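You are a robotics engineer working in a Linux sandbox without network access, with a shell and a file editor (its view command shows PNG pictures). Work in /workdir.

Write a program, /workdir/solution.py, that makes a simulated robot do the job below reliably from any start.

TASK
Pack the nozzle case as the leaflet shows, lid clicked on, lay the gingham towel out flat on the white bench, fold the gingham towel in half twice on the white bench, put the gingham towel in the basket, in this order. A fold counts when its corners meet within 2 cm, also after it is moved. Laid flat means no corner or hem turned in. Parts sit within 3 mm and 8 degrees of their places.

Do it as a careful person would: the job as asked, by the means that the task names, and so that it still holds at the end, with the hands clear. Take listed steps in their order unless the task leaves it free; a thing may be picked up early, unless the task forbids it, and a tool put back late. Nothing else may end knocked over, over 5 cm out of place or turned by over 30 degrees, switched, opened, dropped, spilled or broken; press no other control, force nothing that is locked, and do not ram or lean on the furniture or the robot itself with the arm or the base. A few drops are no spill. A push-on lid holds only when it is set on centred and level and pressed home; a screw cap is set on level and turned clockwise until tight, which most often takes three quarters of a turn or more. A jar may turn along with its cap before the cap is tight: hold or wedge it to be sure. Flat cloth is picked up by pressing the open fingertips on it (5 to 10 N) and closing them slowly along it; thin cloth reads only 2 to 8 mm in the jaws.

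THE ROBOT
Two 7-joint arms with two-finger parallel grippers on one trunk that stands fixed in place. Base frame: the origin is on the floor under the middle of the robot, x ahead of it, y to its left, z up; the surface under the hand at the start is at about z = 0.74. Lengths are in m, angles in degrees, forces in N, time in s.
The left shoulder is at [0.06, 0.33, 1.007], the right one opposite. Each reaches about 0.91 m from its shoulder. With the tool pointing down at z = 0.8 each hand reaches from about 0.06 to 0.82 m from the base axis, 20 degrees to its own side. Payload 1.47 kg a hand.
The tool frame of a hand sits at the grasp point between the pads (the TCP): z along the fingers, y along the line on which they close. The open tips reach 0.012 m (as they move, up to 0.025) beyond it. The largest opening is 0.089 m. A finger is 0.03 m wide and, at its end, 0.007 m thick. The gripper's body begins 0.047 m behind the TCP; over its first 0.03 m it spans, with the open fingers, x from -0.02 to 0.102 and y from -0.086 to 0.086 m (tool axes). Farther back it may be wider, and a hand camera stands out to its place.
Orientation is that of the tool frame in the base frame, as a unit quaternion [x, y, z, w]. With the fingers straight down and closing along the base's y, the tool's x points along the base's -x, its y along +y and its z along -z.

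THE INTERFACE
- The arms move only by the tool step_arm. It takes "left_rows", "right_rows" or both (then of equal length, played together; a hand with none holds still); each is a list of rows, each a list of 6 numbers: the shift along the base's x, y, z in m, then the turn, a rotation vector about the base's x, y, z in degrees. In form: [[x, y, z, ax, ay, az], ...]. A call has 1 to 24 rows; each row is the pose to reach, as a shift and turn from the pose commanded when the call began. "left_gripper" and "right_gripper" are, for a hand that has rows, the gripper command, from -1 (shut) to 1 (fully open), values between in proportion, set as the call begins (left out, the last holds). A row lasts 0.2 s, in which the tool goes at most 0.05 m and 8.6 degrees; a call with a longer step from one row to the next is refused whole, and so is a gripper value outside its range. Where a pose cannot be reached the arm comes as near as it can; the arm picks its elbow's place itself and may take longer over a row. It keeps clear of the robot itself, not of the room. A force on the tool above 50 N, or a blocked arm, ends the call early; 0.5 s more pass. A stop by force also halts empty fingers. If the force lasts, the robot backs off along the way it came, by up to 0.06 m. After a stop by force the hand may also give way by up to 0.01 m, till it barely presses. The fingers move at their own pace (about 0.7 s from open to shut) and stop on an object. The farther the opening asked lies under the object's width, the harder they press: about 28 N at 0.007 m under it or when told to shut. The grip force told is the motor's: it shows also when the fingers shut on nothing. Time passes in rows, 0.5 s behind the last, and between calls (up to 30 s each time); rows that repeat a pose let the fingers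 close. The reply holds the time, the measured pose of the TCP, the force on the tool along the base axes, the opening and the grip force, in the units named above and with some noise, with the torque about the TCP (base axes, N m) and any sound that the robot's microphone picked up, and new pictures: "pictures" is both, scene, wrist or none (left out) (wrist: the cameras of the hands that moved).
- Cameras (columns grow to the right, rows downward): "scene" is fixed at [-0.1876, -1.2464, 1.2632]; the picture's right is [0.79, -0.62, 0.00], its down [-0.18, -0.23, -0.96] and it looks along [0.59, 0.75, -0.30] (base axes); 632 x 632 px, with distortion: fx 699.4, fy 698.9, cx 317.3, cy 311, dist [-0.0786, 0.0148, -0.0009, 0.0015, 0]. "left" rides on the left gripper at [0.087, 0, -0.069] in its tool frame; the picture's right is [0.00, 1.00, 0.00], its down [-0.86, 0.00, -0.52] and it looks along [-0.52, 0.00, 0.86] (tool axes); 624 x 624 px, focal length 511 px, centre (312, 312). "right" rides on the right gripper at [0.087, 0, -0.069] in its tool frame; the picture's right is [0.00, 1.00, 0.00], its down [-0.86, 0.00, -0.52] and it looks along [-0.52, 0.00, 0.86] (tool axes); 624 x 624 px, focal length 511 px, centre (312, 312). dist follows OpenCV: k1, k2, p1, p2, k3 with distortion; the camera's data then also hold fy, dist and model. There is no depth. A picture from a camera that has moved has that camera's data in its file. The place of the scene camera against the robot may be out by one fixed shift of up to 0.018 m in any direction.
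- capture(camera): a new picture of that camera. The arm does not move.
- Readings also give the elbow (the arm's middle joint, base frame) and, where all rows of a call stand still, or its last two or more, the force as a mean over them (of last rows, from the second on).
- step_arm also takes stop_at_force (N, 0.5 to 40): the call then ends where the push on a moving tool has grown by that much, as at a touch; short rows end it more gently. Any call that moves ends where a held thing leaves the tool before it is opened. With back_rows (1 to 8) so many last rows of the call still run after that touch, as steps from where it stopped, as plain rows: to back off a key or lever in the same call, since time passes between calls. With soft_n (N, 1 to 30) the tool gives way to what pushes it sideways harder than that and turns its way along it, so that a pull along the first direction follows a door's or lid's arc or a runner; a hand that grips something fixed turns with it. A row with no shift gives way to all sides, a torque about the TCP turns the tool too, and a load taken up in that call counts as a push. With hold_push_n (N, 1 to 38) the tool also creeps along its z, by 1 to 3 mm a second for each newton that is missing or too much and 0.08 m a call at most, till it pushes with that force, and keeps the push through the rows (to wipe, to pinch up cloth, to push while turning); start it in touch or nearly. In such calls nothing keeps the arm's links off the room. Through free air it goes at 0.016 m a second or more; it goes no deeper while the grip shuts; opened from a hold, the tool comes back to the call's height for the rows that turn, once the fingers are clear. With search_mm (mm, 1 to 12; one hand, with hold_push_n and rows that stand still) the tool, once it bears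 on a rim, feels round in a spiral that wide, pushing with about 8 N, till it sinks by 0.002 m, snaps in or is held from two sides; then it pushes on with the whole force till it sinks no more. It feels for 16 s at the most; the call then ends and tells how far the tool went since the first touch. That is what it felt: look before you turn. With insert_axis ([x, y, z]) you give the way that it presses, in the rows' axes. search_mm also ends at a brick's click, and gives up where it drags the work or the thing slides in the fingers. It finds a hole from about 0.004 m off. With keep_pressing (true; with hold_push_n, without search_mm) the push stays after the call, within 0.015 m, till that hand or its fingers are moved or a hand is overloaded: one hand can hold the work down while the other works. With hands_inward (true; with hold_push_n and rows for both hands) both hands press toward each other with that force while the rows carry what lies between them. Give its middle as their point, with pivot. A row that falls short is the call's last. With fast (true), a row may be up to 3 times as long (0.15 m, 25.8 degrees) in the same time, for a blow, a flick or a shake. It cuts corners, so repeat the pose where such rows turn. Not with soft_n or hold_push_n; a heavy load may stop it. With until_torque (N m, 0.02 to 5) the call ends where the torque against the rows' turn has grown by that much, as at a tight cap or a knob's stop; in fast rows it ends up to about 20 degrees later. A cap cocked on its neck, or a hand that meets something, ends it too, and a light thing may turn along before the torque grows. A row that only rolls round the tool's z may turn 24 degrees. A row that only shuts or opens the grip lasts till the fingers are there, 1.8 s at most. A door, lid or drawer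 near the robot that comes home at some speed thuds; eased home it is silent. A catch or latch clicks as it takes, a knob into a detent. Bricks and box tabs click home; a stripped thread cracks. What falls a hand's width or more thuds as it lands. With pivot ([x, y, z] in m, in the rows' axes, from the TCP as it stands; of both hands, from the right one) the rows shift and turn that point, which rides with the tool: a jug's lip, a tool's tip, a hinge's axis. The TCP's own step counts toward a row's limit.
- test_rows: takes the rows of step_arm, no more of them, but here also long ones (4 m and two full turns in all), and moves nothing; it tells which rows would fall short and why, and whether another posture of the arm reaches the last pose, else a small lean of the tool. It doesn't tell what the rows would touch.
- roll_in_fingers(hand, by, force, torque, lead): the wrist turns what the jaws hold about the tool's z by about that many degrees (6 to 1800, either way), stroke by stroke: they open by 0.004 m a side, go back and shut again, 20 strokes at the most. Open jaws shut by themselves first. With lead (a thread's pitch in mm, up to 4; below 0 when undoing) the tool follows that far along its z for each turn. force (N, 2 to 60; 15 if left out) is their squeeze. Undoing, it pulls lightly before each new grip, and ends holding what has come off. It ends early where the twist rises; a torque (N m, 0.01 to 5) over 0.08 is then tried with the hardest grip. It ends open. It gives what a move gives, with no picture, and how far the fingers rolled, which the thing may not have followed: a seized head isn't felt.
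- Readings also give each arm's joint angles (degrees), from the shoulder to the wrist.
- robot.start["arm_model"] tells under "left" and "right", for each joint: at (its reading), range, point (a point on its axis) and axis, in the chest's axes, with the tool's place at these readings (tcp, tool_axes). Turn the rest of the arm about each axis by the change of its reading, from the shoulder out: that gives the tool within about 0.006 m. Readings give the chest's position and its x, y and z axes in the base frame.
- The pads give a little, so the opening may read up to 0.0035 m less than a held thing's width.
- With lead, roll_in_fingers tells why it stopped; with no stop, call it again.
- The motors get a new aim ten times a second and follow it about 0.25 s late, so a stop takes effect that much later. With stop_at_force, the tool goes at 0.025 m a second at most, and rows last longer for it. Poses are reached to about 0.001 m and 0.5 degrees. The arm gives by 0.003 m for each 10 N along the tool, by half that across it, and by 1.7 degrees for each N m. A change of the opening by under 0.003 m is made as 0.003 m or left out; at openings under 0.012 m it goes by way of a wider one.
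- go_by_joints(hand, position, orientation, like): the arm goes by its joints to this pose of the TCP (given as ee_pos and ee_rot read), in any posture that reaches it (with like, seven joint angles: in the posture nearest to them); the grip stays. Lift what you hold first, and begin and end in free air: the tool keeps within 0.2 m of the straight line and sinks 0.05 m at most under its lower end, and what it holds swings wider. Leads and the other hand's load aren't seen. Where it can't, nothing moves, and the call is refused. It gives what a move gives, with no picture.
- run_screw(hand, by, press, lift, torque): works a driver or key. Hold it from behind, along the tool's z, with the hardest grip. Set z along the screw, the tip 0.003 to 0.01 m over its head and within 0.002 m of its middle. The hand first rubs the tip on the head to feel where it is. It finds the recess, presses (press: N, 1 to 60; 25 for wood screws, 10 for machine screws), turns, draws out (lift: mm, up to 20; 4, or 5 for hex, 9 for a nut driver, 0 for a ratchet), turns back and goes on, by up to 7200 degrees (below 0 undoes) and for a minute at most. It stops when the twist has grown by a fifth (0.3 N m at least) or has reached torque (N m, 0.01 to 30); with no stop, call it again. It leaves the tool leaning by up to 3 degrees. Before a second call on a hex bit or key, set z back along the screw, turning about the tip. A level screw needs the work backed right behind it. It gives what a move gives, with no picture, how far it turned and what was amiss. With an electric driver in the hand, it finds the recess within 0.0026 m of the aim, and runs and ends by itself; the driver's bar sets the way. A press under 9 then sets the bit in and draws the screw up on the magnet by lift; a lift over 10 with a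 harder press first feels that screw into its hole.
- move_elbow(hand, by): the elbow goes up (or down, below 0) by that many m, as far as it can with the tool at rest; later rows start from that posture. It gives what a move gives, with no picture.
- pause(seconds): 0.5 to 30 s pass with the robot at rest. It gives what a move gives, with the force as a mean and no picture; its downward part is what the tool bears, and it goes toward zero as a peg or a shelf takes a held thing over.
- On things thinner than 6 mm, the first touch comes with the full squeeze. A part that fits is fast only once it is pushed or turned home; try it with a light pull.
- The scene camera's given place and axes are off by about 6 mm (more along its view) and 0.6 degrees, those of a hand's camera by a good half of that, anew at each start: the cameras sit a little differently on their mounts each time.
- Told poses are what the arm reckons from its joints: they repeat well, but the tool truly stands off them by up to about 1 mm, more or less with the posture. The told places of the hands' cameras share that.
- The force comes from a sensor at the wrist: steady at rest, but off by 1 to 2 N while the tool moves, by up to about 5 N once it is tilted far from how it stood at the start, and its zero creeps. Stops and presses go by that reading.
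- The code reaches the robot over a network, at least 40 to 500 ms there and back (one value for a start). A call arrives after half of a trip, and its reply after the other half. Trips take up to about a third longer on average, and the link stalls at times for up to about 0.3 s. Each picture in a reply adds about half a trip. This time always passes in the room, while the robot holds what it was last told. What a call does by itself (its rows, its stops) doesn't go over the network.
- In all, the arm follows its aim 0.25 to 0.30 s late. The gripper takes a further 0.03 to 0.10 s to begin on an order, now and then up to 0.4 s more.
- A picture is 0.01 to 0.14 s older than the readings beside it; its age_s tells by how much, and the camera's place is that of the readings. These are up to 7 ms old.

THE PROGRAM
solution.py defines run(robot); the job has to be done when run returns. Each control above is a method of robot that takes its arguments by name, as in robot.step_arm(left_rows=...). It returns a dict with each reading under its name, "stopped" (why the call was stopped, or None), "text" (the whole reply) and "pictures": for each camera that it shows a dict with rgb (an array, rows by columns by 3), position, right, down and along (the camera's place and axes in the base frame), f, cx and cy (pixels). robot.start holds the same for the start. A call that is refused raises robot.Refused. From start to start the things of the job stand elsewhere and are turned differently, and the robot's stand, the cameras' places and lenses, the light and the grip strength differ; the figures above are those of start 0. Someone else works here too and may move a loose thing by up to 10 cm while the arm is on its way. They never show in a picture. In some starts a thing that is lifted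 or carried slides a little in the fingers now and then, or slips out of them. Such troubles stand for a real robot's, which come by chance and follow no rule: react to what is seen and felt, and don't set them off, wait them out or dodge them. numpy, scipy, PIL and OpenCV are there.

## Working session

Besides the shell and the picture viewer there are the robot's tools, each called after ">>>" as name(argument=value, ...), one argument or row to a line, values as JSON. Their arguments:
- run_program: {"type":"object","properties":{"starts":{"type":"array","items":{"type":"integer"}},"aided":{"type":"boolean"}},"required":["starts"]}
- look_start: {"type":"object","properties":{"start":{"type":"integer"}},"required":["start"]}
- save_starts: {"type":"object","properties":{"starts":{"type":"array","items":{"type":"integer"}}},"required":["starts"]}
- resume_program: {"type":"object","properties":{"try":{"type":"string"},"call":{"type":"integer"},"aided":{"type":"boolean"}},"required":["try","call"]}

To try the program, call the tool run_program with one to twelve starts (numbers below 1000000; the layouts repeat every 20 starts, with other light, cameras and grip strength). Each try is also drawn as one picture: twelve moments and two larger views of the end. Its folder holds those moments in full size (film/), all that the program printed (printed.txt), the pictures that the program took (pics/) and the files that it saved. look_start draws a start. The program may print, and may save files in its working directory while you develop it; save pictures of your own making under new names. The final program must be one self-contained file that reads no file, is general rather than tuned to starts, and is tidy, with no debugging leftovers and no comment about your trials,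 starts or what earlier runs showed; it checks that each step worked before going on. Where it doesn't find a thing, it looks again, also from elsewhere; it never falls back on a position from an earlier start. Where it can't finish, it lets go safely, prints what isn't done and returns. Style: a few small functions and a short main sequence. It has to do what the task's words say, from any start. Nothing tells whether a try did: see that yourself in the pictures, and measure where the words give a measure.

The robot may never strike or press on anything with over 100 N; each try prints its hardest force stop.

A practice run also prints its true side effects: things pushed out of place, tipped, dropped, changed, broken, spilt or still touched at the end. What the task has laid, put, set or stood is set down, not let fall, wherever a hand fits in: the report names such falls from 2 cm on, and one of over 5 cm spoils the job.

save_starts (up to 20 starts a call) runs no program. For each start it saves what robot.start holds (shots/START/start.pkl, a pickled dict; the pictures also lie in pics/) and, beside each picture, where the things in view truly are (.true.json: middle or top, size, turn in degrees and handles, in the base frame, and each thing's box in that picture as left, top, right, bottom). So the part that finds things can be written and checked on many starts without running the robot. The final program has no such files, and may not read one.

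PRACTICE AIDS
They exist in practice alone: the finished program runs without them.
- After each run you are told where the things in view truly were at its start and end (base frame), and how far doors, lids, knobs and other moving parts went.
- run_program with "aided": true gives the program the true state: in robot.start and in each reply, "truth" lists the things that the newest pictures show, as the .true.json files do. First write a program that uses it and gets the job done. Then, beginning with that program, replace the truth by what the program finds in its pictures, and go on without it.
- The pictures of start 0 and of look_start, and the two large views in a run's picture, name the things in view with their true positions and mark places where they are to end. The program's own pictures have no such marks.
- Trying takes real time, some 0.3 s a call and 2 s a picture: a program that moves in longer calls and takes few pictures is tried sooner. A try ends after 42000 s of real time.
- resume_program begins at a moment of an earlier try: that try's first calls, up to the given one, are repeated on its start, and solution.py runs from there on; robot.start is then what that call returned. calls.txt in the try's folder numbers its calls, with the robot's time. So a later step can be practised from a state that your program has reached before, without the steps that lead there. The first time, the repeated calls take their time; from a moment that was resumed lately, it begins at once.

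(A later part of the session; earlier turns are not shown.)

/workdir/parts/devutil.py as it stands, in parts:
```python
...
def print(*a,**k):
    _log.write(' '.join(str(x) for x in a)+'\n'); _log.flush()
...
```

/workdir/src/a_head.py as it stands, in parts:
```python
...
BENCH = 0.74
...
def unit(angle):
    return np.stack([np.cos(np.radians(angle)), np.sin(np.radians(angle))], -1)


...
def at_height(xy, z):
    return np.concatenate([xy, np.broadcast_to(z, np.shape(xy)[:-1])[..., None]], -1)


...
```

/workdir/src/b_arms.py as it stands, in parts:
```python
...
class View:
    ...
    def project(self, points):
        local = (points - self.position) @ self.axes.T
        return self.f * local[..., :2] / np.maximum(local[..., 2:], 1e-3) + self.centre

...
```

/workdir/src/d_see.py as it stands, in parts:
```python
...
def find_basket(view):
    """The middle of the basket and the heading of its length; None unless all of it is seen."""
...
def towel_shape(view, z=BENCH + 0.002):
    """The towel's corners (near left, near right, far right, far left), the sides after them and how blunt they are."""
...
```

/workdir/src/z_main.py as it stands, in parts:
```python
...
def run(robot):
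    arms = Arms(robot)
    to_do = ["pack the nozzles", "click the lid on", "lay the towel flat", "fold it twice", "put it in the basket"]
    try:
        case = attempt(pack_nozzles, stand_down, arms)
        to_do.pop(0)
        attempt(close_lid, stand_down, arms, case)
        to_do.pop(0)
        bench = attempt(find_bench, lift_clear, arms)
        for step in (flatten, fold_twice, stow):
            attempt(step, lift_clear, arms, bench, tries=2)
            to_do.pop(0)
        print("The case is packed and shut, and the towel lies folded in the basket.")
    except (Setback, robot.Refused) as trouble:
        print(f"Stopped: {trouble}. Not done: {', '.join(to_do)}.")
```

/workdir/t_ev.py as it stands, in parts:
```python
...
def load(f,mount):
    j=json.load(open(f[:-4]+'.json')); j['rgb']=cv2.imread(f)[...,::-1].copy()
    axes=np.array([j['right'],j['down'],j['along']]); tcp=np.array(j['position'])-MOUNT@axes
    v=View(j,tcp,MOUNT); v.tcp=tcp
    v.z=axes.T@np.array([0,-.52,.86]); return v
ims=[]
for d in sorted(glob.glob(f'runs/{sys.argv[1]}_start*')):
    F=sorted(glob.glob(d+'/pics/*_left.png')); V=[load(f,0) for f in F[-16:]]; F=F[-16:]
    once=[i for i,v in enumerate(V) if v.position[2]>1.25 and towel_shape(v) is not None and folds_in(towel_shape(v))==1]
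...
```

View /workdir/v/a.png

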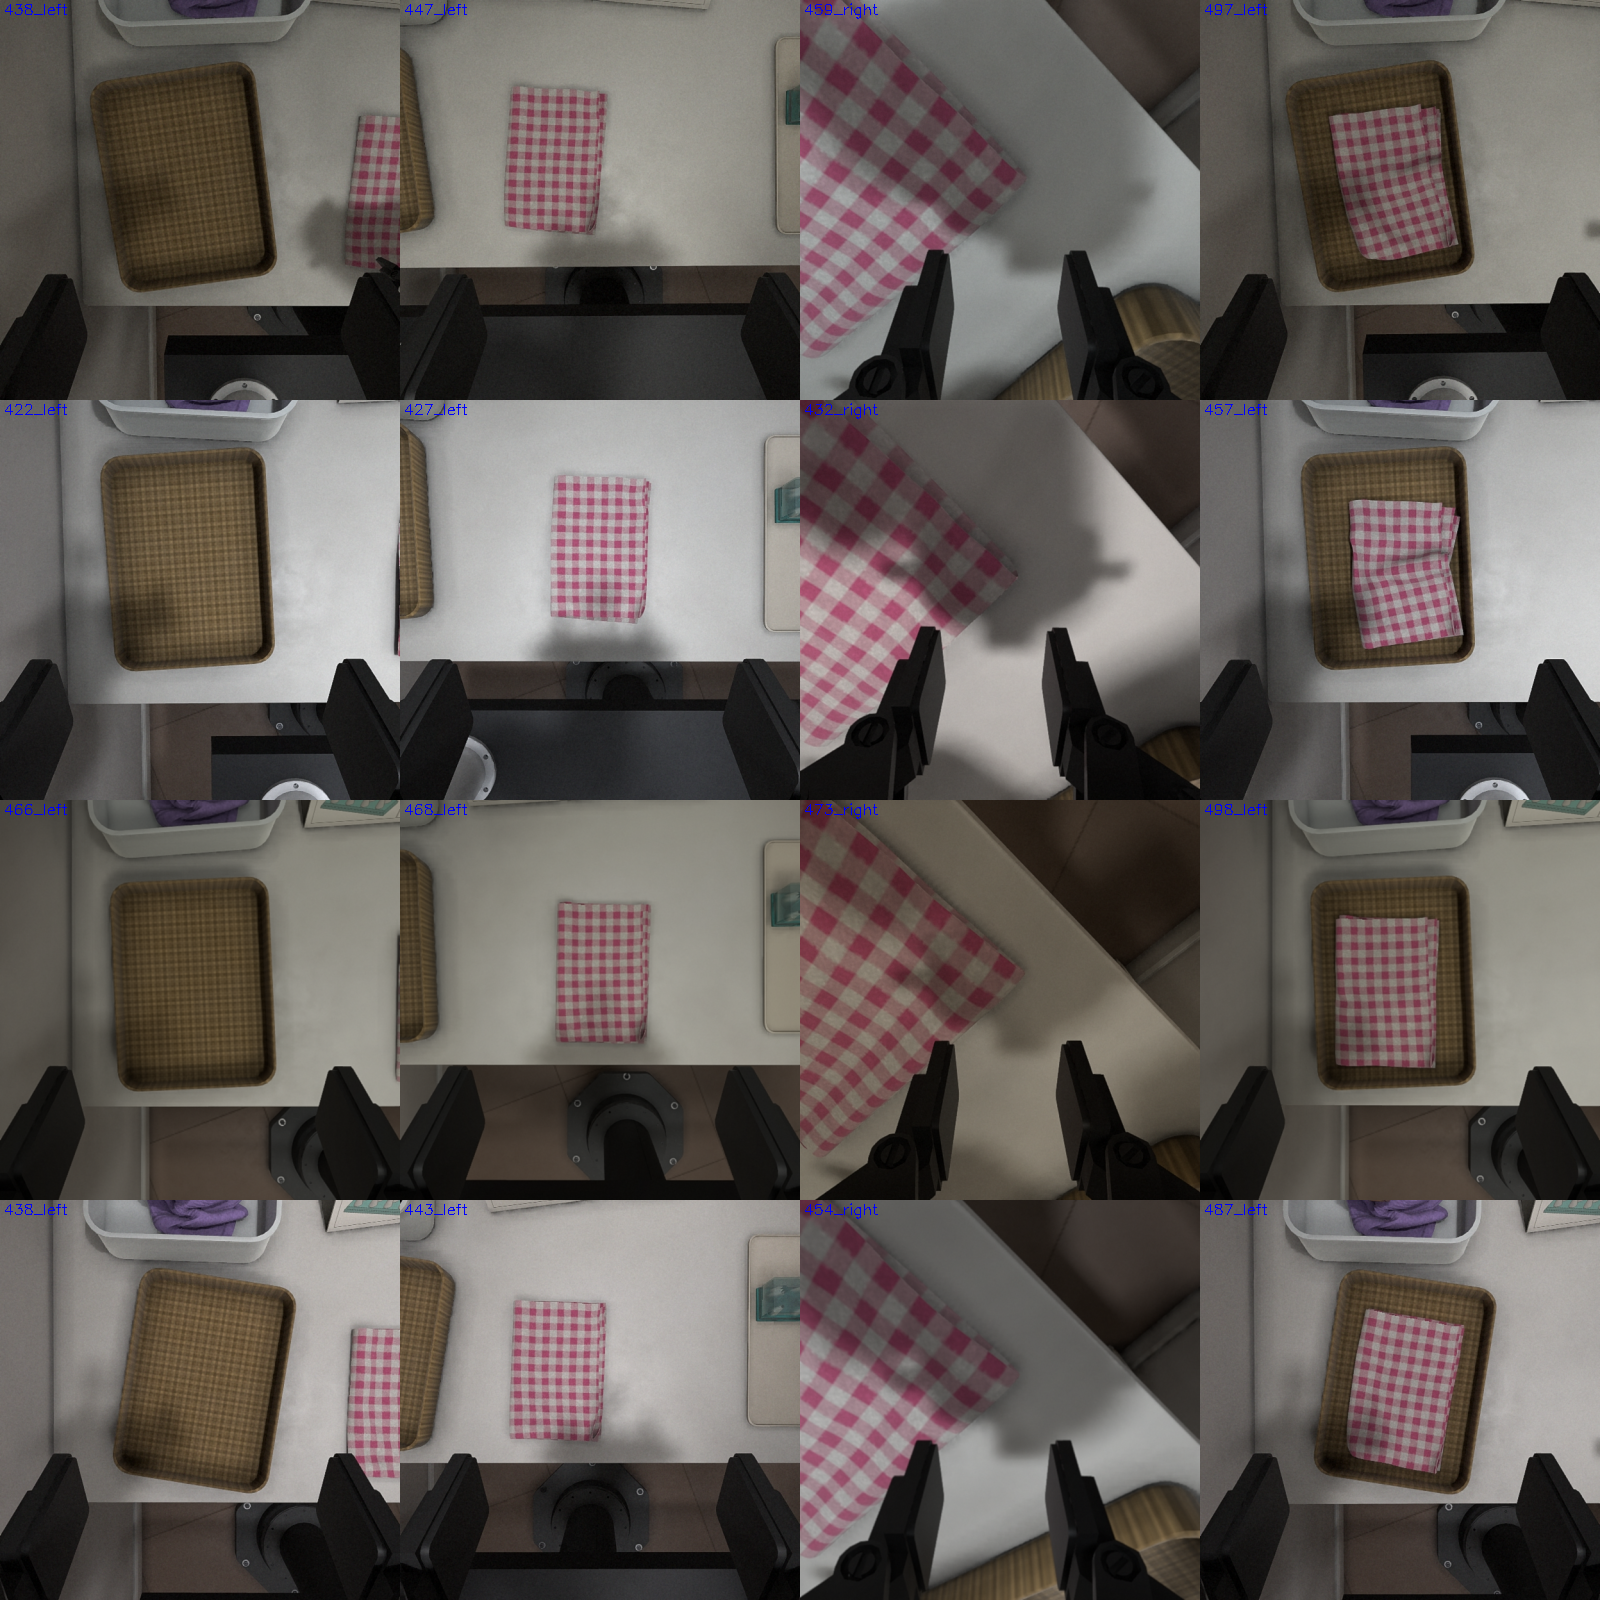

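```bash
cd /workdir; cat > t_bk.py <<'E'
exec(open('t_ev.py').read().split('ims=[]')[0])
ims=[]
for r in sys.argv[1:]:
  for d in sorted(glob.glob(f'runs/{r}_start*')):
    if 'packed and shut' not in open(d+'/printed.txt').read(): continue
    F=sorted(glob.glob(d+'/pics/*_left.png')); v=load(F[-1],0); b=find_basket(v)
    R=sorted(glob.glob(d+'/pics/*_right.png'))
    g=np.mgrid[170:-171:-1.25,140:-141:-1.25].transpose(1,2,0)/1000
    pts=at_height(b[:2]+g[...,:1]*unit(b[2])+g[...,1:]*unit(b[2]+90),BENCH+.012)
    im=cv2.remap(v.rgb,np.float32(v.project(pts)),None,cv2.INTER_CUBIC)[...,::-1].clip(0,255).astype('uint8').copy()
    n=int(F[-1][-12:-9])-int(R[-1].split('/')[-1].split('_')[0]) if len(F[-1].split('/')[-1])==12 else -1
    cv2.putText(im,'%s %d %.0f'%(d[-4:],n,b[2]),(3,14),0,.5,(255,0,0),1); ims.append(im); print(d[-4:],np.round(b,3),n)
ims+=[ims[0]*0]*(-len(ims)%8)
cv2.imwrite('v/a.png',np.vstack([np.hstack(ims[i:i+8]) for i in range(0,len(ims),8)]))
E
python3 t_bk.py 147 143 128; for s in 3035 3034 3043; do echo == $s; tail -28 runs/147_start$s/calls.txt | tr '\n' ';' | sed 's/ s step_arm//g'; echo; done; cat src/b_arms.py
```

```text
3032 [0.534 0.4   6.633] 27
3033 [0.392 0.369 1.071] 28
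3034 [0.587 0.497 2.291] 25
3035 [0.473 0.494 2.241] 25
3036 [ 0.542  0.348 -9.162] 33
3037 [0.505 0.457 1.469] 25
3039 [ 0.452  0.505 -0.674] 25
3040 [ 0.431  0.475 -3.066] 25
3041 [0.504 0.452 0.455] 25
3042 [ 0.482  0.395 11.215] 27
3043 [0.45  0.418 8.344] 38
3020 [ 0.43   0.471 -3.294] 25
3022 [ 0.482  0.397 10.985] 27
3023 [0.452 0.426 8.043] 27
3024 [0.475 0.35  3.366] 34
3025 [0.495 0.419 1.591] 27
3026 [0.474 0.559 0.   ] 31
3027 [ 0.474  0.508 -7.97 ] 30
3029 [0.516 0.385 0.481] 27
3030 [0.481 0.444 5.484] 27
3031 [ 0.44   0.457 -9.462] 27
3001 [0.499 0.456 0.531] 25
3002 [ 0.493  0.391 10.305] 27
3003 [0.449 0.422 8.13 ] 27
3012 [0.544 0.4   6.621] 27
3013 [0.391 0.363 1.037] 28
3014 [0.581 0.495 2.095] 25
3015 [0.473 0.501 3.252] 30
3016 [ 0.534  0.355 -9.335] 27
3017 [0.503 0.452 1.469] 27
3018 [0.413 0.53  1.302] 24
3019 [ 0.451  0.503 -0.774] 29
== 3035
376 723.4;377 726.1;378 727.6;379 728.6;380 730.0;381 732.9;382 734.4;383 735.9;384 737.8;385 743.8;386 745.5;387 747.8;388 749.1;389 751.7;390 753.0;391 758.9;392 764.8;393 766.7;394 768.0;395 773.4;396 776.1;397 781.4;398 784.2;399 785.6;400 786.9;401 789.2;402 791.5;403 792.6;
== 3034
417 761.0;418 764.2;419 765.4;420 766.1;421 767.8;422 771.1;423 772.3;424 773.3;425 774.3;426 775.9;427 777.3;428 779.2;429 780.4;430 782.8;431 783.9;432 784.9;433 786.1;434 787.5;435 788.5;436 793.7;437 796.1;438 800.6;439 801.6;440 802.8;441 804.0;442 805.4;443 808.1;444 809.7;
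== 3043
417 641.4;418 642.4;419 644.8;420 645.8;421 646.9;422 647.9;423 648.9;424 650.1;425 651.0;426 652.0;427 653.0;428 654.2;429 656.0;430 656.8;431 662.5;432 668.1;433 669.8;434 671.1;435 676.3;436 678.1;437 682.5;438 683.8;439 685.0;440 686.0;441 687.2;442 688.9;443 689.9;444 690.7;
# ---------------------------------------------------------------- cameras and arms

class View:
    """One picture of a hand camera, which stands off the TCP by mount (in the camera's axes)."""

    def __init__(self, picture, tcp, mount):
        self.rgb = picture["rgb"].astype(np.float32)
        self.grey = self.rgb.mean(2)
        self.axes = np.array([picture["right"], picture["down"], picture["along"]])
        self.position = tcp + mount @ self.axes
        self.f, self.centre = picture["f"], np.array([picture["cx"], picture["cy"]]) - 0.5

    def project(self, points):
        local = (points - self.position) @ self.axes.T
        return self.f * local[..., :2] / np.maximum(local[..., 2:], 1e-3) + self.centre

    def sees(self, points, margin=0):
        return np.all(np.abs(self.project(points) - self.centre) < self.centre - margin, -1)

    def sample(self, image, points):
        pixels = self.project(points)
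        return map_coordinates(image, [pixels[..., 1], pixels[..., 0]], order=1, mode="nearest")

    def on_plane(self, pixels, z):
        rays = at_height((pixels - self.centre) / self.f, 1.0) @ self.axes
        return self.position[:2] + rays[..., :2] * (z - self.position[2]) / np.minimum(rays[..., 2:], -1e-3)


def fit_mount(picture, tcp, turn):
    """Where the hand's camera really sits, from the outline of the wide open fingers."""
    view, along = View(picture, tcp, MOUNT), np.linspace(0.15, 0.9, 12)[:, None]
    edge = np.array([-0.015, 0.045, 0.012]) + np.vstack([along * [0.03, 0, 0], along * [0, 0, -0.012]])
    edge = np.vstack([edge, edge * [1, -1, 1]])
    outward = np.tile(np.repeat([[0, 0, 1.0], [-1, 0, 0]], 12, 0), (2, 1))
    points = np.array([tcp + turn.apply(edge + outward * d / 1000) for d in (0.4, 1.2, 4, -0.4, -1.2, -4)])
    dark = np.median(view.sample(view.grey, tcp + turn.apply(edge * [0.3, 1, 0])))
    light = np.clip((view.grey - dark) / (dark + 30), 0.2, 1.2)

    def score(mounts):
        values = view.sample(light, points - ((mounts - MOUNT) @ view.axes)[:, None, None])
        return (values[:, :3] - values[:, 3:]).mean((1, 2))
    return search(score, MOUNT, np.array([0.008, 0.008, 0.014]), steps=9)


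class Arms:
    """Absolute poses and calibrated pictures on top of the robot's relative rows."""

    def __init__(self, robot):
        self.robot, self.last = robot, robot.start
        self.yaw = {"left": 180 + self.last["left_joint angles"][6], "right": 180 - self.last["right_joint angles"][6]}
        self.mount = {hand: (MOUNT, 0.0) for hand in BOTH}
        self.elbow_limit = 0.385
        for hand in BOTH:
            if hand in self.last["pictures"]:
                self.view(hand)

    def at(self, hand):
        turn = Rotation.from_quat(self.last[hand + "_ee_rot"]) * Rotation.from_quat([0, 1, 0, 0]).inv()
        yaw, pitch, roll = turn.as_euler("ZYX", degrees=True)
        return np.r_[self.last[hand + "_ee_pos"], wrap(yaw, self.yaw[hand]), -pitch, roll]

    def opening(self, hand):
        return self.last[hand + "_opening"]

    def view(self, hand):
        picture, here = self.last["pictures"][hand], self.at(hand)
        if self.opening(hand) > WIDE - 0.001 and self.mount[hand][1] < 0.9:
            self.mount[hand] = max(self.mount[hand], fit_mount(picture, here[:3], rotation(here)), key=lambda m: m[1])
        return View(picture, here[:3], self.mount[hand][0])

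    def look(self, hand):
        self.hold([hand], pictures="wrist")
        return self.view(hand)

    def play(self, rows, width=None, **options):
        """Plays equally long lists of poses; tells whether a touch that was asked for ended them."""
        call = dict(options)
        if max(np.linalg.norm(poses[0][:3] - self.at(hand)[:3]) for hand, poses in rows.items()) > 0.049:
            rows = {hand: [(self.at(hand) + poses[0]) / 2, *poses] for hand, poses in rows.items()}
        for hand, poses in rows.items():
            here = self.at(hand)
            call[hand + "_rows"] = [
                np.r_[p[:3] - here[:3], (rotation(p) * rotation(here).inv()).as_rotvec(degrees=True)].tolist()
                for p in poses]
            if width is not None:
                call[hand + "_gripper"] = float(np.clip(2 * width / WIDE - 1, -1, 1))
        self.last = self.robot.step_arm(**call)
        self.yaw.update({hand: self.at(hand)[3] for hand in rows})
        stop = self.last["stopped"]
        if stop and "stop_at_force" in options and "changed by" in stop:
            return True
        if stop and not ("hold_push_n" in options and "held thing" in stop):
            raise Setback(stop)
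        off = max(np.linalg.norm(self.at(hand)[:3] - poses[-1][:3]) for hand, poses in rows.items())
        if off > 0.015 and "hold_push_n" not in options:
            raise Setback("a pose was out of reach")
        return False

    def raise_elbow(self):
        """Brings the left elbow back over its arm, where it is clear of the wall."""
        if abs(self.last["left_joint angles"][2]) > 20:
            self.last = self.robot.move_elbow(hand="left", by=0.2)

    def unwind(self, hand):
        """Takes the twist out of an upper arm that has wound itself up; for a hand in free air at a yaw of 180."""
        joints, here = self.last[hand + "_joint angles"], self.at(hand)
        if abs(joints[2]) > 40:
            swing = float(wrap(joints[0] + joints[2]))
            with suppress(self.robot.Refused):
                self.last = self.robot.go_by_joints(hand=hand, position=here[:3].tolist(),
                                                    orientation=rotation(here).as_quat().tolist(),
                                                    like=[swing, -15, 0, joints[3], 0, joints[5], swing])

    def move(self, paths, step=0.048, rest=0, **options):
        """Moves one or both hands in straight lines through a pose or a list of poses, minding the left elbow."""
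        ways = {hand: [self.at(hand)] + [leaned(hand, p, self.elbow_limit) for p in np.atleast_2d(path)]
                for hand, path in paths.items()}
        rows = {hand: [] for hand in ways}
        for leg in range(1, len(next(iter(ways.values())))):
            spans = [way[leg] - way[leg - 1] for way in ways.values()]
            count = max(max(np.linalg.norm(s[:3]) / step, np.linalg.norm(s[3:]) / 7.0) for s in spans)
            for hand, way in ways.items():
                rows[hand] += list(np.linspace(way[leg - 1], way[leg], max(int(np.ceil(count)), 1) + 1)[1:])
        rows = {hand: poses + poses[-1:] * rest for hand, poses in rows.items()}
        near_wall = "left" in rows and self.elbow_limit < 0.5 and self.opening("left") > 0.03 and step > 0.04
        part = 5 if near_wall else 23
        for first in range(0, len(next(iter(rows.values()))), part):
            if "left" in rows and self.last["left_elbow"][1] > 0.385:
                self.raise_elbow()
            if self.play({hand: poses[first:first + part] for hand, poses in rows.items()}, **options):
                return True
        return False

    def rise(self, hands, by, **options):
        return self.move({hand: self.at(hand) + [0, 0, by, 0, 0, 0] for hand in hands}, **options)

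    def hold(self, hands, rows=1, **options):
        return self.play({hand: [self.at(hand)] * rows for hand in hands}, **options)
```

View /workdir/v/a.png

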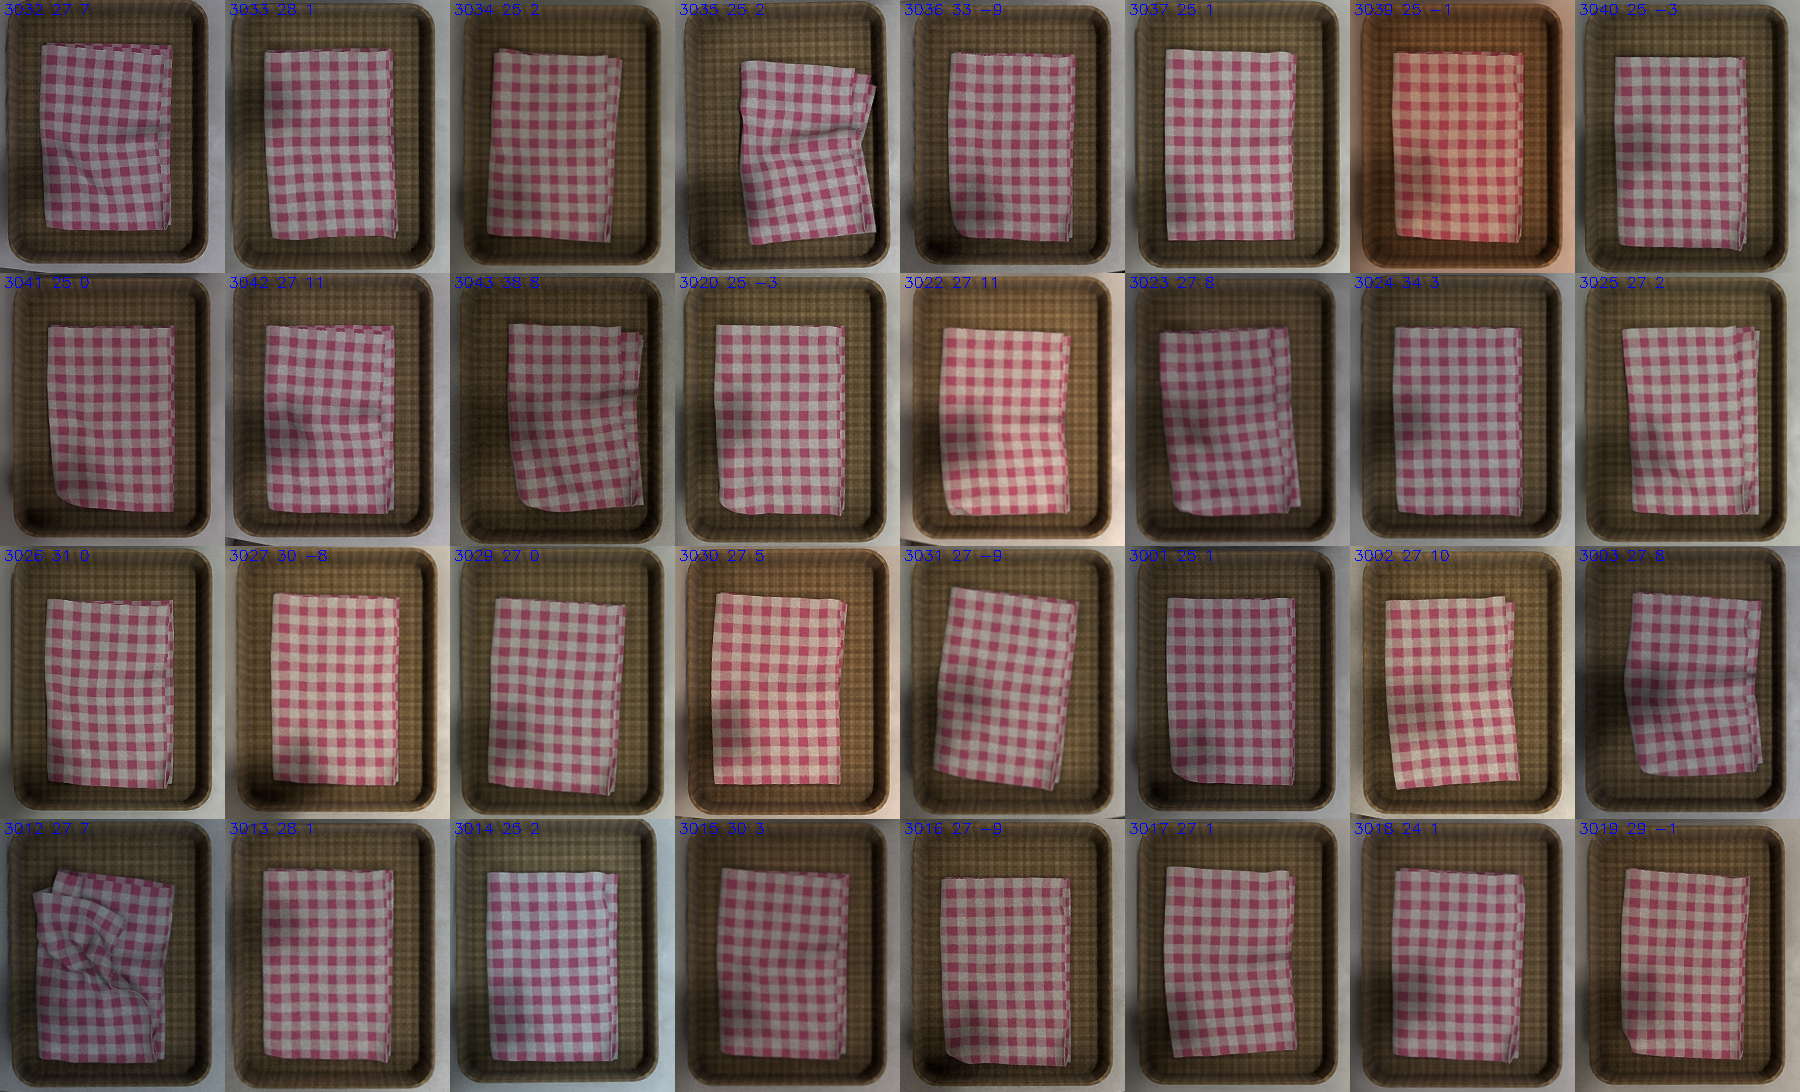

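```bash
cd /workdir; python3 - <<'E'
import glob,numpy as np
for r in (147,143,128):
  for d in sorted(glob.glob(f'runs/{r}_start*')):
    if 'packed and shut' not in open(d+'/printed.txt').read(): continue
    L=[l.split() for l in open(d+'/calls.txt') if l[0].isdigit()]
    t=np.diff([float(l[1]) for l in L[-31:]])
    print(d[-4:],' '.join('%.1f'%x+('' if l[3]=='step_arm' else l[3][0]) for x,l in zip(t,L[-30:])))
E
head -5 runs/147_start3035/calls.txt
```

```text
3032 2.0 1.4 1.8 1.1 1.5 2.9 1.6 1.7 1.5 6.2 1.7 2.1 1.3 1.4 2.8 1.5 1.4 1.2 2.6 2.1 5.6 2.1 4.7 1.6 1.6 1.3 1.9 2.0 1.4 1.1
3033 1.1 1.3 0.9 1.0 2.7 1.3 1.1 1.3 1.7 1.4 1.7 1.1 1.1 2.5 1.1 1.1 1.1 1.6 1.1 5.1 1.9 4.5 1.1 1.2 1.3 1.5 1.2m 1.9 1.1 0.8
3034 0.8 2.9 5.9 3.2 1.2 0.7 1.7 3.3 1.2 1.0 1.0 1.6 1.4 1.9 1.2 2.4 1.1 1.0 1.2 1.4 1.0 5.2 2.4 4.5 1.0 1.2 1.2 1.4 2.7 1.6
3035 1.0 2.6 5.5 2.7 1.5 1.0 1.4 2.9 1.5 1.5 1.9 6.0 1.7 2.3 1.3 2.6 1.3 5.9 5.9 1.9 1.3 5.4 2.7 5.3 2.8 1.4 1.3 2.3 2.3 1.1
3036 2.8 1.3 1.1 1.4 5.9 1.5 1.9 1.1 1.2 2.5 1.1 1.1 1.2 1.1 1.4 0.9 1.1 1.2 1.8 1.3 5.4 1.9 4.6 1.9 1.4 1.1 1.4 1.7 1.1 0.9
3037 0.8 2.2 5.2 2.4 1.2 0.8 1.1 2.6 1.2 1.0 1.2 5.8 1.4 1.8 1.1 2.4 1.0 1.0 1.0 1.6 1.0 5.0 2.0 4.4 1.2 1.4 1.0 1.4 2.2 0.8
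3039 1.1 2.5 5.5 2.7 1.5 1.1 1.5 2.9 1.5 1.3 1.5 6.1 1.7 2.1 1.3 2.7 1.7 1.3 1.3 1.9 1.5 5.5 2.9 4.7 1.5 1.6 1.3 1.5 3.1 1.1
3040 1.6 2.3 5.2 2.7 2.0 1.6 1.7 3.4 1.2 1.0 1.0 1.7 1.6 1.8 1.1 2.4 1.0 1.0 1.1 1.6 1.0 5.2 2.3 4.4 1.0 1.2 1.1 1.2 2.2 0.8
3041 0.8 2.1 5.2 2.6 1.2 0.8 1.0 2.6 1.2 1.0 1.0 5.8 1.5 2.5 1.1 2.4 1.2 1.0 1.2 1.5 1.0 5.2 2.8 4.4 2.2 1.1 1.1 1.2 2.0 0.8
3042 1.8 1.2 2.2 1.1 1.4 3.6 1.4 1.2 1.4 6.0 1.6 1.9 1.1 1.2 2.7 1.4 1.2 1.2 1.9 1.2 5.5 2.1 4.6 1.4 1.4 1.2 1.4 1.9 1.3 1.0
3043 1.4 2.4 0.9 1.0 2.4 1.0 1.1 1.0 1.0 1.2 0.9 1.0 1.0 1.2 1.8 0.8 5.7 5.6 1.7 1.3 5.2 1.8 4.4 1.3 1.2 1.0 1.2 1.7 1.0 0.8
3020 1.0 2.4 5.3 2.5 1.4 0.9 1.1 2.7 1.3 1.2 1.3 5.9 1.6 1.9 1.2 2.5 1.2 1.1 1.1 1.7 1.2 5.3 2.3 4.6 1.2 1.3 1.2 1.4 2.3 0.9
3022 1.7 1.1 1.3 0.9 1.0 2.6 1.3 1.3 1.3 5.9 1.5 1.7 1.1 1.0 2.5 1.1 1.1 1.1 1.6 1.1 5.3 2.1 4.4 2.0 1.3 1.0 1.3 1.7 1.2 0.9
3023 1.8 1.4 1.4 1.0 1.2 2.8 1.3 1.2 1.4 1.8 2.4 2.6 0.9 1.2 2.6 1.2 1.5 1.1 1.6 1.4 5.4 2.2 4.6 1.1 1.4 1.2 1.4 1.7 1.2 1.0
3024 1.6 1.4 1.6 6.1 2.1 1.9 1.3 1.4 2.8 1.6 1.5 1.4 1.6 1.7 1.2 1.5 1.3 2.2 1.6 5.5 2.2 4.8 2.4 1.6 1.4 1.5 2.0 1.4m 1.5 1.1
3025 1.6 1.3 1.3 0.9 1.1 2.7 1.2 1.1 1.3 5.9 1.5 1.6 1.1 1.0 2.5 1.1 1.1 1.1 1.6 1.0 5.3 1.9 4.5 1.3 1.3 1.0 1.3 1.7 1.1 1.0
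3026 1.6 1.1 2.6 1.2 1.0 1.3 5.8 1.5 1.8 1.0 2.5 1.2 1.0 1.0 1.2 1.3 0.8 1.1 1.0 1.6 1.0 5.0 2.9 4.4 2.1 1.2 1.0 1.2 2.0 0.8
3027 0.8 1.0 2.7 1.2 1.0 1.0 5.9 1.5 2.0 1.0 2.4 1.0 1.1 1.0 1.0 1.3 0.8 1.0 1.0 1.8 1.0 5.1 2.4 4.4 2.5 1.2 1.0 1.5 2.1 0.9
3029 1.9 1.4 2.3 1.0 1.5 3.6 1.5 1.3 1.5 1.9 1.8 2.0 1.2 1.3 2.7 1.3 1.3 1.3 1.8 1.3 5.5 2.1 4.7 2.1 1.5 1.2 1.5 1.9 1.3 1.1
3030 1.8 1.5 1.6 1.0 1.2 2.9 1.4 1.3 1.4 1.9 1.6 1.8 1.1 1.3 2.6 1.9 1.2 1.2 1.7 1.2 5.5 2.1 4.7 2.2 1.5 1.2 1.7 1.8 1.3 1.0
3031 1.7 1.0 1.2 0.9 1.8 2.6 1.2 1.1 1.2 1.7 1.4 1.7 0.8 1.0 2.5 1.0 1.1 1.2 1.8 1.1 5.3 2.2 4.5 2.3 1.2 1.1 1.4 1.7 1.1 0.9
3001 1.6m 1.0 3.3 6.4 2.6 2.2 1.1 1.9 2.8 1.4 1.3 1.4 1.8 1.6 2.0 1.2 2.6 1.2 1.2 1.5 2.4 1.3 5.4 2.2 4.6 2.1 1.4 1.4 2.5 1.0
3002 1.8 1.2 2.3 1.8 1.4 2.8 1.4 1.2 1.5 6.0 1.7 2.0 1.2 1.2 2.7 1.2 1.2 1.2 2.5 2.0 5.4 2.0 4.7 2.0 1.5 1.4 1.8 1.3m 1.3 1.1
3003 1.8 1.4 1.4 0.9 1.1 2.8 1.3 1.5 1.3 6.0 1.6 2.0 1.0 1.2 2.5 1.2 1.2 1.2 1.7 1.2 5.4 1.9 4.6 1.4 1.4 1.6 1.7 1.4m 1.1 1.0
3012 1.7 1.7 1.0 2.1 1.7 1.7 2.8 1.3 1.0 1.3 1.7 2.4 2.4 1.6 1.4 2.5 1.3 5.7 1.6 1.6 1.1 5.3 2.3 4.4 2.0 1.4 1.3 1.8 1.3 0.8
3013 1.7 1.9 1.3 0.9 1.0 2.7 1.3 1.4 1.3 1.5 1.7 1.7 1.0 1.1 2.5 1.4 1.1 1.3 1.8 1.3 5.1 2.1 4.5 1.3 1.3 1.4 1.3m 1.7 1.1 0.9
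3014 0.9m 0.8 2.9 5.4 3.0 2.0 1.5 1.1 2.6 1.2 1.0 1.2 5.8 1.4 2.0 1.0 2.4 1.0 1.0 1.0 1.6 1.0 5.2 2.2 4.4 1.0 1.2 1.2 2.0 0.9
3015 2.3 1.8 1.4 2.9 1.5 1.4 1.5 6.0 1.6 2.1 1.3 2.7 1.5 1.4 1.3 1.2 1.5 1.0 1.3 1.2 2.0 1.2 5.5 2.5 4.7 2.4 1.4 1.7 2.2 1.1
3016 1.8 1.7 1.2 1.3 1.0 1.1 2.7 1.4 1.1 1.4 5.9 1.6 1.9 1.1 1.1 2.6 1.5 1.2 1.3 1.6 1.3 5.4 1.7 4.6 1.1 1.4 1.3 2.0 1.2 1.0
3017 1.6 1.0 1.2 0.8 1.0 2.6 1.3 1.0 1.2 5.8 1.6 2.4 0.8 1.0 2.4 1.1 1.0 1.1 1.6 1.2 5.0 2.0 4.5 1.9 1.2 1.2 1.6 1.4m 1.2 0.8
3018 1.9m 1.0 2.6 5.8 2.4 2.2 1.8 1.9 3.6 1.4 1.2 1.4 1.9 1.7 2.0 1.3 2.7 1.2 1.2 1.2 2.4 2.0 5.5 2.8 4.6 2.0 1.5 1.6 3.0 1.8
3019 1.3 0.9 0.9 2.7 1.3 1.1 1.3 1.7 1.6 1.9 1.1 2.5 1.3 1.0 1.1 1.1 1.4 0.9 1.1 1.3 1.7 1.3 5.2 2.4 4.5 1.3 1.3 1.7 2.9 1.7
1 5.5 s step_arm
2 7.3 s step_arm
3 8.4 s step_arm
4 10.4 s step_arm
5 11.5 s step_arm
```

```bash
cd /workdir; cat > t_sv.py <<'E'
exec(open('t_ev.py').read().split('ims=[]')[0])
ims=[]
d=glob.glob(f'runs/{sys.argv[1]}')[0]
for f in sorted(glob.glob(d+'/pics/*_left.png'),key=lambda f:int(f.split('/')[-1].split('_')[0]))[1:]:
    if json.load(open(f[:-4]+'.json'))['position'][2]<1.27: continue
    v=load(f,0); s=towel_shape(v)
    im=cv2.resize(cv2.imread(f)[20:480,20:610],(236,184),interpolation=cv2.INTER_AREA)
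    cv2.putText(im,f.split('/')[-1].split('_')[0]+(' %.2f'%s.area if s else ''),(3,14),0,.5,(255,0,0),1); ims.append(im)
    if s: print(f.split('/')[-1],'%.2f'%s.area,np.round(s.sides*1000),np.round(s.blunt*1000),np.round(s.corners,3).tolist())
ims+=[ims[0]*0]*(-len(ims)%8)
cv2.imwrite('v/a.png',np.vstack([np.hstack(ims[i:i+8]) for i in range(0,len(ims),8)]))
E
python3 t_sv.py 147_start3038; cat src/a_head.py | sed -n 1,91p
```

```text
191_left.png 0.22 [286. 150. 325.  30.] [12. 14. 10. 16.] [[0.365, 0.299], [0.325, 0.016], [0.474, -0.003], [0.392, 0.311]]
193_left.png 0.21 [286. 158. 319.  30.] [12. 10.  7. 15.] [[0.369, 0.299], [0.327, 0.016], [0.485, 0.005], [0.396, 0.311]]
195_left.png 0.21 [284. 156. 317.  30.] [11. 13.  8. 16.] [[0.367, 0.296], [0.327, 0.015], [0.482, 0.002], [0.395, 0.308]]
197_left.png 0.21 [284. 156. 318.  30.] [12. 13.  9. 15.] [[0.367, 0.296], [0.327, 0.015], [0.482, 0.002], [0.395, 0.308]]
221_left.png 0.87 [463. 268. 377. 316.] [ 2. 19. 18.  2.] [[0.308, 0.333], [0.33, -0.129], [0.591, -0.068], [0.623, 0.308]]
235_left.png 0.87 [464. 264. 377. 317.] [ 2. 17. 19.  2.] [[0.307, 0.332], [0.333, -0.131], [0.59, -0.069], [0.623, 0.307]]
248_left.png 0.86 [463. 264. 378. 315.] [ 3. 19. 19.  2.] [[0.309, 0.332], [0.334, -0.13], [0.591, -0.069], [0.623, 0.308]]
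274_left.png 0.97 [485. 296. 479. 304.] [1. 2. 4. 2.] [[0.25, 0.354], [0.255, -0.131], [0.551, -0.126], [0.554, 0.353]]
298_left.png 0.96 [476. 298. 478. 303.] [2. 3. 5. 2.] [[0.229, 0.352], [0.244, -0.124], [0.542, -0.116], [0.532, 0.362]]
321_left.png 0.96 [483. 290. 465. 295.] [2. 3. 5. 7.] [[0.283, 0.364], [0.273, -0.119], [0.563, -0.122], [0.577, 0.343]]
341_left.png 0.97 [481. 296. 478. 301.] [2. 3. 5. 3.] [[0.289, 0.364], [0.278, -0.117], [0.574, -0.125], [0.59, 0.353]]
365_left.png 0.91 [483. 278. 477. 281.] [1. 5. 4. 6.] [[0.253, 0.352], [0.258, -0.131], [0.536, -0.131], [0.534, 0.346]]
389_left.png 0.92 [489. 278. 480. 285.] [2. 5. 4. 2.] [[0.262, 0.362], [0.261, -0.127], [0.539, -0.127], [0.547, 0.353]]
413_left.png 0.91 [456. 267. 479. 280.] [23.  5. 10.  3.] [[0.292, 0.312], [0.313, -0.144], [0.58, -0.13], [0.57, 0.349]]
426_left.png 0.91 [455. 266. 481. 283.] [22.  5. 10.  3.] [[0.28, 0.32], [0.306, -0.134], [0.572, -0.12], [0.56, 0.361]]
437_left.png 0.91 [455. 267. 480. 282.] [23.  5. 10.  4.] [[0.279, 0.32], [0.304, -0.134], [0.571, -0.121], [0.558, 0.359]]
450_left.png 0.91 [452. 267. 480. 284.] [23.  5.  9.  4.] [[0.276, 0.317], [0.304, -0.134], [0.571, -0.12], [0.557, 0.36]]
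475_left.png 1.01 [473. 292. 481. 290.] [21.  8.  8.  2.] [[0.262, 0.36], [0.25, -0.113], [0.542, -0.111], [0.552, 0.37]]
488_left.png 1.01 [477. 294. 478. 289.] [22.  8. 10.  1.] [[0.256, 0.367], [0.246, -0.11], [0.54, -0.102], [0.545, 0.376]]
511_left.png 1.01 [477. 306. 478. 290.] [22.  6.  5.  1.] [[0.256, 0.366], [0.244, -0.111], [0.55, -0.102], [0.546, 0.376]]
514_left.png 1.02 [478. 306. 479. 289.] [22.  6.  5.  1.] [[0.256, 0.367], [0.243, -0.111], [0.549, -0.103], [0.545, 0.376]]
526_left.png 1.02 [479. 305. 478. 290.] [23.  5.  5.  1.] [[0.249, 0.373], [0.241, -0.106], [0.546, -0.094], [0.539, 0.384]]
542_left.png 1.02 [479. 305. 479. 289.] [23.  5.  6.  2.] [[0.25, 0.373], [0.241, -0.106], [0.546, -0.095], [0.539, 0.384]]
567_left.png 0.85 [482. 270. 484. 248.] [ 3.  3.  1. 10.] [[0.31, 0.369], [0.291, -0.113], [0.56, -0.13], [0.558, 0.354]]
579_left.png 0.85 [484. 271. 485. 251.] [ 2.  3.  2. 10.] [[0.307, 0.368], [0.283, -0.115], [0.553, -0.134], [0.557, 0.352]]
585_left.png 0.85 [483. 272. 485. 251.] [ 2.  3.  1. 11.] [[0.307, 0.368], [0.283, -0.114], [0.554, -0.133], [0.557, 0.352]]
609_left.png 0.92 [486. 270. 480. 288.] [1. 6. 6. 5.] [[0.252, 0.352], [0.263, -0.134], [0.534, -0.134], [0.54, 0.346]]
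634_left.png 0.92 [481. 291. 479. 290.] [3. 4. 3. 3.] [[0.226, 0.36], [0.234, -0.121], [0.525, -0.118], [0.516, 0.361]]
658_left.png 0.96 [484. 295. 470. 289.] [ 4.  3.  3. 11.] [[0.287, 0.37], [0.274, -0.114], [0.569, -0.123], [0.575, 0.347]]
678_left.png 0.96 [483. 297. 475. 295.] [4. 3. 3. 6.] [[0.308, 0.39], [0.28, -0.092], [0.576, -0.11], [0.601, 0.364]]
700_left.png 0.92 [486. 277. 478. 281.] [1. 6. 4. 6.] [[0.251, 0.349], [0.261, -0.137], [0.538, -0.134], [0.532, 0.344]]
721_left.png 0.95 [487. 278. 479. 294.] [ 3. 10.  3.  4.] [[0.289, 0.387], [0.261, -0.099], [0.538, -0.123], [0.581, 0.354]]
734_left.png 0.92 [486. 277. 479. 287.] [2. 7. 4. 5.] [[0.275, 0.356], [0.244, -0.129], [0.52, -0.152], [0.56, 0.325]]
757_left.png 1.01 [481. 297. 465. 307.] [ 4. 12.  4. 14.] [[0.269, 0.352], [0.286, -0.129], [0.583, -0.125], [0.576, 0.34]]
770_left.png 1.02 [480. 298. 479. 317.] [ 4. 12.  4.  1.] [[0.274, 0.355], [0.286, -0.125], [0.584, -0.126], [0.591, 0.353]]
788_left.png 1.02 [466. 309. 479. 317.] [ 5. 12.  5.  2.] [[0.288, 0.368], [0.276, -0.098], [0.584, -0.12], [0.605, 0.359]]
801_left.png 1.02 [481. 300. 475. 316.] [ 5. 12.  4.  2.] [[0.248, 0.357], [0.247, -0.124], [0.547, -0.129], [0.564, 0.346]]
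811_left.png 0.98 [470. 296. 473. 315.] [ 6. 12.  5.  2.] [[0.256, 0.346], [0.249, -0.124], [0.545, -0.121], [0.571, 0.351]]
824_left.png 0.98 [454. 306. 468. 311.] [ 6. 12.  5.  8.] [[0.265, 0.353], [0.241, -0.1], [0.547, -0.117], [0.576, 0.35]]
845_left.png 0.52 [309. 236. 330. 231.] [4. 7. 5. 7.] [[0.303, 0.19], [0.297, -0.119], [0.532, -0.138], [0.534, 0.192]]
884_left.png 0.39 [214. 239. 265. 225.] [ 7. 13.  9.  5.] [[0.299, 0.246], [0.264, 0.035], [0.49, -0.042], [0.523, 0.221]]
888_left.png 0.39 [215. 245. 258. 226.] [ 7. 13.  9.  5.] [[0.299, 0.246], [0.264, 0.034], [0.498, -0.037], [0.523, 0.22]]
908_left.png 0.38 [285. 120. 317. 193.] [ 3.  6. 28.  4.] [[0.41, 0.195], [0.414, -0.09], [0.531, -0.115], [0.603, 0.194]]
929_left.png 0.63 [321. 303. 293. 283.] [ 7.  3.  7. 17.] [[0.31, 0.247], [0.29, -0.073], [0.593, -0.074], [0.592, 0.219]]
952_left.png 0.69 [316. 320. 291. 320.] [ 4.  7.  7. 13.] [[0.251, 0.236], [0.246, -0.08], [0.566, -0.076], [0.57, 0.215]]
955_left.png 0.69 [317. 320. 293. 319.] [ 5.  7.  8. 13.] [[0.252, 0.236], [0.246, -0.081], [0.566, -0.077], [0.57, 0.216]]
978_left.png 0.67 [298. 315. 318. 308.] [12.  6.  2.  4.] [[0.26, 0.288], [0.263, -0.011], [0.578, -0.016], [0.568, 0.302]]
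1003_left.png 0.74 [305. 331. 316. 355.] [ 6.  7. 11.  7.] [[0.244, 0.234], [0.247, -0.071], [0.578, -0.07], [0.599, 0.245]]
1025_left.png 0.66 [323. 307. 308. 295.] [ 2.  4.  6. 13.] [[0.271, 0.236], [0.279, -0.088], [0.586, -0.072], [0.566, 0.236]]
1048_left.png 0.65 [323. 303. 307. 293.] [ 1.  4.  6. 13.] [[0.246, 0.242], [0.247, -0.081], [0.55, -0.077], [0.539, 0.23]]
1051_left.png 0.65 [324. 304. 307. 292.] [ 1.  3.  6. 13.] [[0.246, 0.241], [0.248, -0.083], [0.552, -0.076], [0.538, 0.231]]
1056_left.png 0.65 [322. 305. 308. 292.] [ 1.  3.  5. 13.] [[0.246, 0.241], [0.247, -0.081], [0.552, -0.076], [0.538, 0.232]]
1059_left.png 0.65 [323. 305. 309. 290.] [ 2.  3.  6. 13.] [[0.248, 0.242], [0.246, -0.081], [0.552, -0.077], [0.538, 0.232]]
1082_left.png 0.65 [319. 294. 309. 290.] [ 2.  6.  6. 14.] [[0.251, 0.24], [0.242, -0.079], [0.536, -0.093], [0.54, 0.216]]
1085_left.png 0.64 [321. 294. 309. 289.] [ 2.  6.  6. 14.] [[0.252, 0.24], [0.243, -0.081], [0.537, -0.093], [0.54, 0.216]]
1108_left.png 0.63 [302. 274. 319. 296.] [8. 8. 9. 5.] [[0.278, 0.201], [0.302, -0.1], [0.575, -0.083], [0.572, 0.236]]
1131_left.png 0.72 [308. 350. 318. 306.] [10.  5. 10.  8.] [[0.252, 0.3], [0.242, -0.008], [0.592, -0.004], [0.558, 0.312]]
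1144_left.png 0.72 [304. 352. 319. 303.] [15.  5. 10.  9.] [[0.224, 0.337], [0.209, 0.033], [0.561, 0.033], [0.527, 0.35]]
1165_left.png 0.71 [310. 344. 322. 295.] [14.  5.  7.  3.] [[0.279, 0.329], [0.228, 0.023], [0.57, -0.018], [0.573, 0.304]]
1168_left.png 0.70 [310. 344. 322. 295.] [14.  5.  7.  3.] [[0.279, 0.329], [0.228, 0.023], [0.57, -0.018], [0.573, 0.304]]
1181_left.png 0.70 [309. 343. 320. 295.] [16.  5.  9.  2.] [[0.27, 0.352], [0.216, 0.048], [0.556, 0.003], [0.564, 0.323]]
1204_left.png 0.68 [321. 329. 315. 291.] [ 5.  4.  3. 13.] [[0.253, 0.235], [0.254, -0.086], [0.582, -0.06], [0.543, 0.253]]
1219_left.png 0.67 [318. 324. 313. 292.] [ 3.  4.  4. 13.] [[0.233, 0.338], [0.232, 0.02], [0.556, 0.038], [0.525, 0.349]]
1240_left.png 0.67 [330. 287. 306. 314.] [ 9.  8.  4. 13.] [[0.272, 0.274], [0.284, -0.056], [0.57, -0.076], [0.583, 0.23]]
1243_left.png 0.67 [328. 289. 307. 313.] [10.  9.  4. 13.] [[0.273, 0.275], [0.282, -0.053], [0.57, -0.076], [0.583, 0.231]]
1256_left.png 0.66 [327. 284. 306. 315.] [ 9. 10.  5. 14.] [[0.253, 0.356], [0.259, 0.029], [0.541, -0.002], [0.564, 0.303]]
1274_left.png 0.43 [452.  67. 369. 197.] [10. 20. 17. 27.] [[0.312, 0.338], [0.341, -0.113], [0.407, -0.125], [0.481, 0.236]]
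"""Packs the nozzle case, then spreads the gingham towel, folds it twice and lays it in the basket."""
from collections import namedtuple
from contextlib import suppress
from itertools import product

import cv2
import numpy as np
from scipy.ndimage import map_coordinates
from scipy.spatial.transform import Rotation

BENCH = 0.74
WIDE = 0.089
BOTH, LEFT, RIGHT = ("left", "right"), ("left",), ("right",)
SHOULDER = {"left": np.array([0.06, 0.33, 1.007]), "right": np.array([0.06, -0.33, 1.007])}
MOUNT = np.array([0.0, -0.0388, -0.104])


class Setback(Exception):
    """A step did not go as planned; the caller looks again and tries anew."""


# ---------------------------------------------------------------- geometry

def unit(angle):
    return np.stack([np.cos(np.radians(angle)), np.sin(np.radians(angle))], -1)


def heading(v):
    return np.degrees(np.arctan2(v[1], v[0]))


def wrap(angle, about=0.0, period=360.0):
    return about + (angle - about + period / 2) % period - period / 2


def at_height(xy, z):
    return np.concatenate([xy, np.broadcast_to(z, np.shape(xy)[:-1])[..., None]], -1)


def pose(xy, z, yaw=180.0, pitch=0.0):
    """Tool pose; the camera faces towards yaw, and a pitch of -31 makes it look straight down."""
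    return np.array([xy[0], xy[1], z, yaw, pitch, 0.0])


def rotation(p):
    return Rotation.from_euler("ZYX", [p[3], -p[4], p[5]], degrees=True) * Rotation.from_quat([0, 1, 0, 0])


def strain(hand, p, elbow_limit=1.0):
    """1 where a pose is too far out, -1 where it folds the arm up or puts its elbow too far left, else 0."""
    along = rotation(p).apply([0, 0, 1])
    wrist = p[:3] - 0.247 * along - SHOULDER[hand]
    if np.hypot(wrist @ along, np.linalg.norm(np.cross(wrist, along)) - 0.076) > (0.64 if p[2] < 0.8 else 0.63):
        return 1
    out = np.linalg.norm(wrist[:2])
    span = np.hypot(out - 0.076, wrist[2])
    upper_arm = np.arctan2(wrist[2], out - 0.076) + np.arccos(np.clip((span - 0.035 / span) / 0.594, -1, 1))
    elbow = SHOULDER[hand][1] + 0.297 * np.cos(upper_arm) * wrist[1] / out
    return -int(p[2] > 0.9 and out < 0.26 or 0.82 < p[2] < 1.15 and elbow > elbow_limit)


def leaned(hand, p, elbow_limit=1.0, out=None):
    """The pose with the tool leaned as far as the arm needs to reach it, from the shoulder or along a heading."""
    way, out = strain(hand, p, elbow_limit), heading(p[:2] - SHOULDER[hand][:2]) if out is None else out
    for lean in range(0, 50, 2):
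        q = p + np.r_[0, 0, 0, 0, way * lean * unit(out - p[3])]
        if strain(hand, q, elbow_limit) * way <= 0:
            break
    return q


def overhead(hand, xy, z):
    """The pose in which the hand's camera looks at a point of the bench from this height, straight down if it can."""
    for slant in range(0, 32, 3):
        p = pose(np.add(xy, [(z - BENCH) * np.tan(np.radians(slant)), 0]), z, 180, slant - 31)
        p[:3] -= rotation(p).apply([0.087, 0, -0.069])
        if strain(hand, p) >= 0:
            break
    return p


def search(score, guess, span, steps=7, rounds=5):
    """Coarse-to-fine grid search; returns the best parameters and their score."""
    grid = np.array(list(product(np.linspace(-1, 1, steps), repeat=len(guess))))
    for level in range(rounds):
        tries = guess + grid * span * (2.5 / steps) ** level
        scores = score(tries)
        guess = tries[np.argmax(scores)]
    return guess, scores.max()
```

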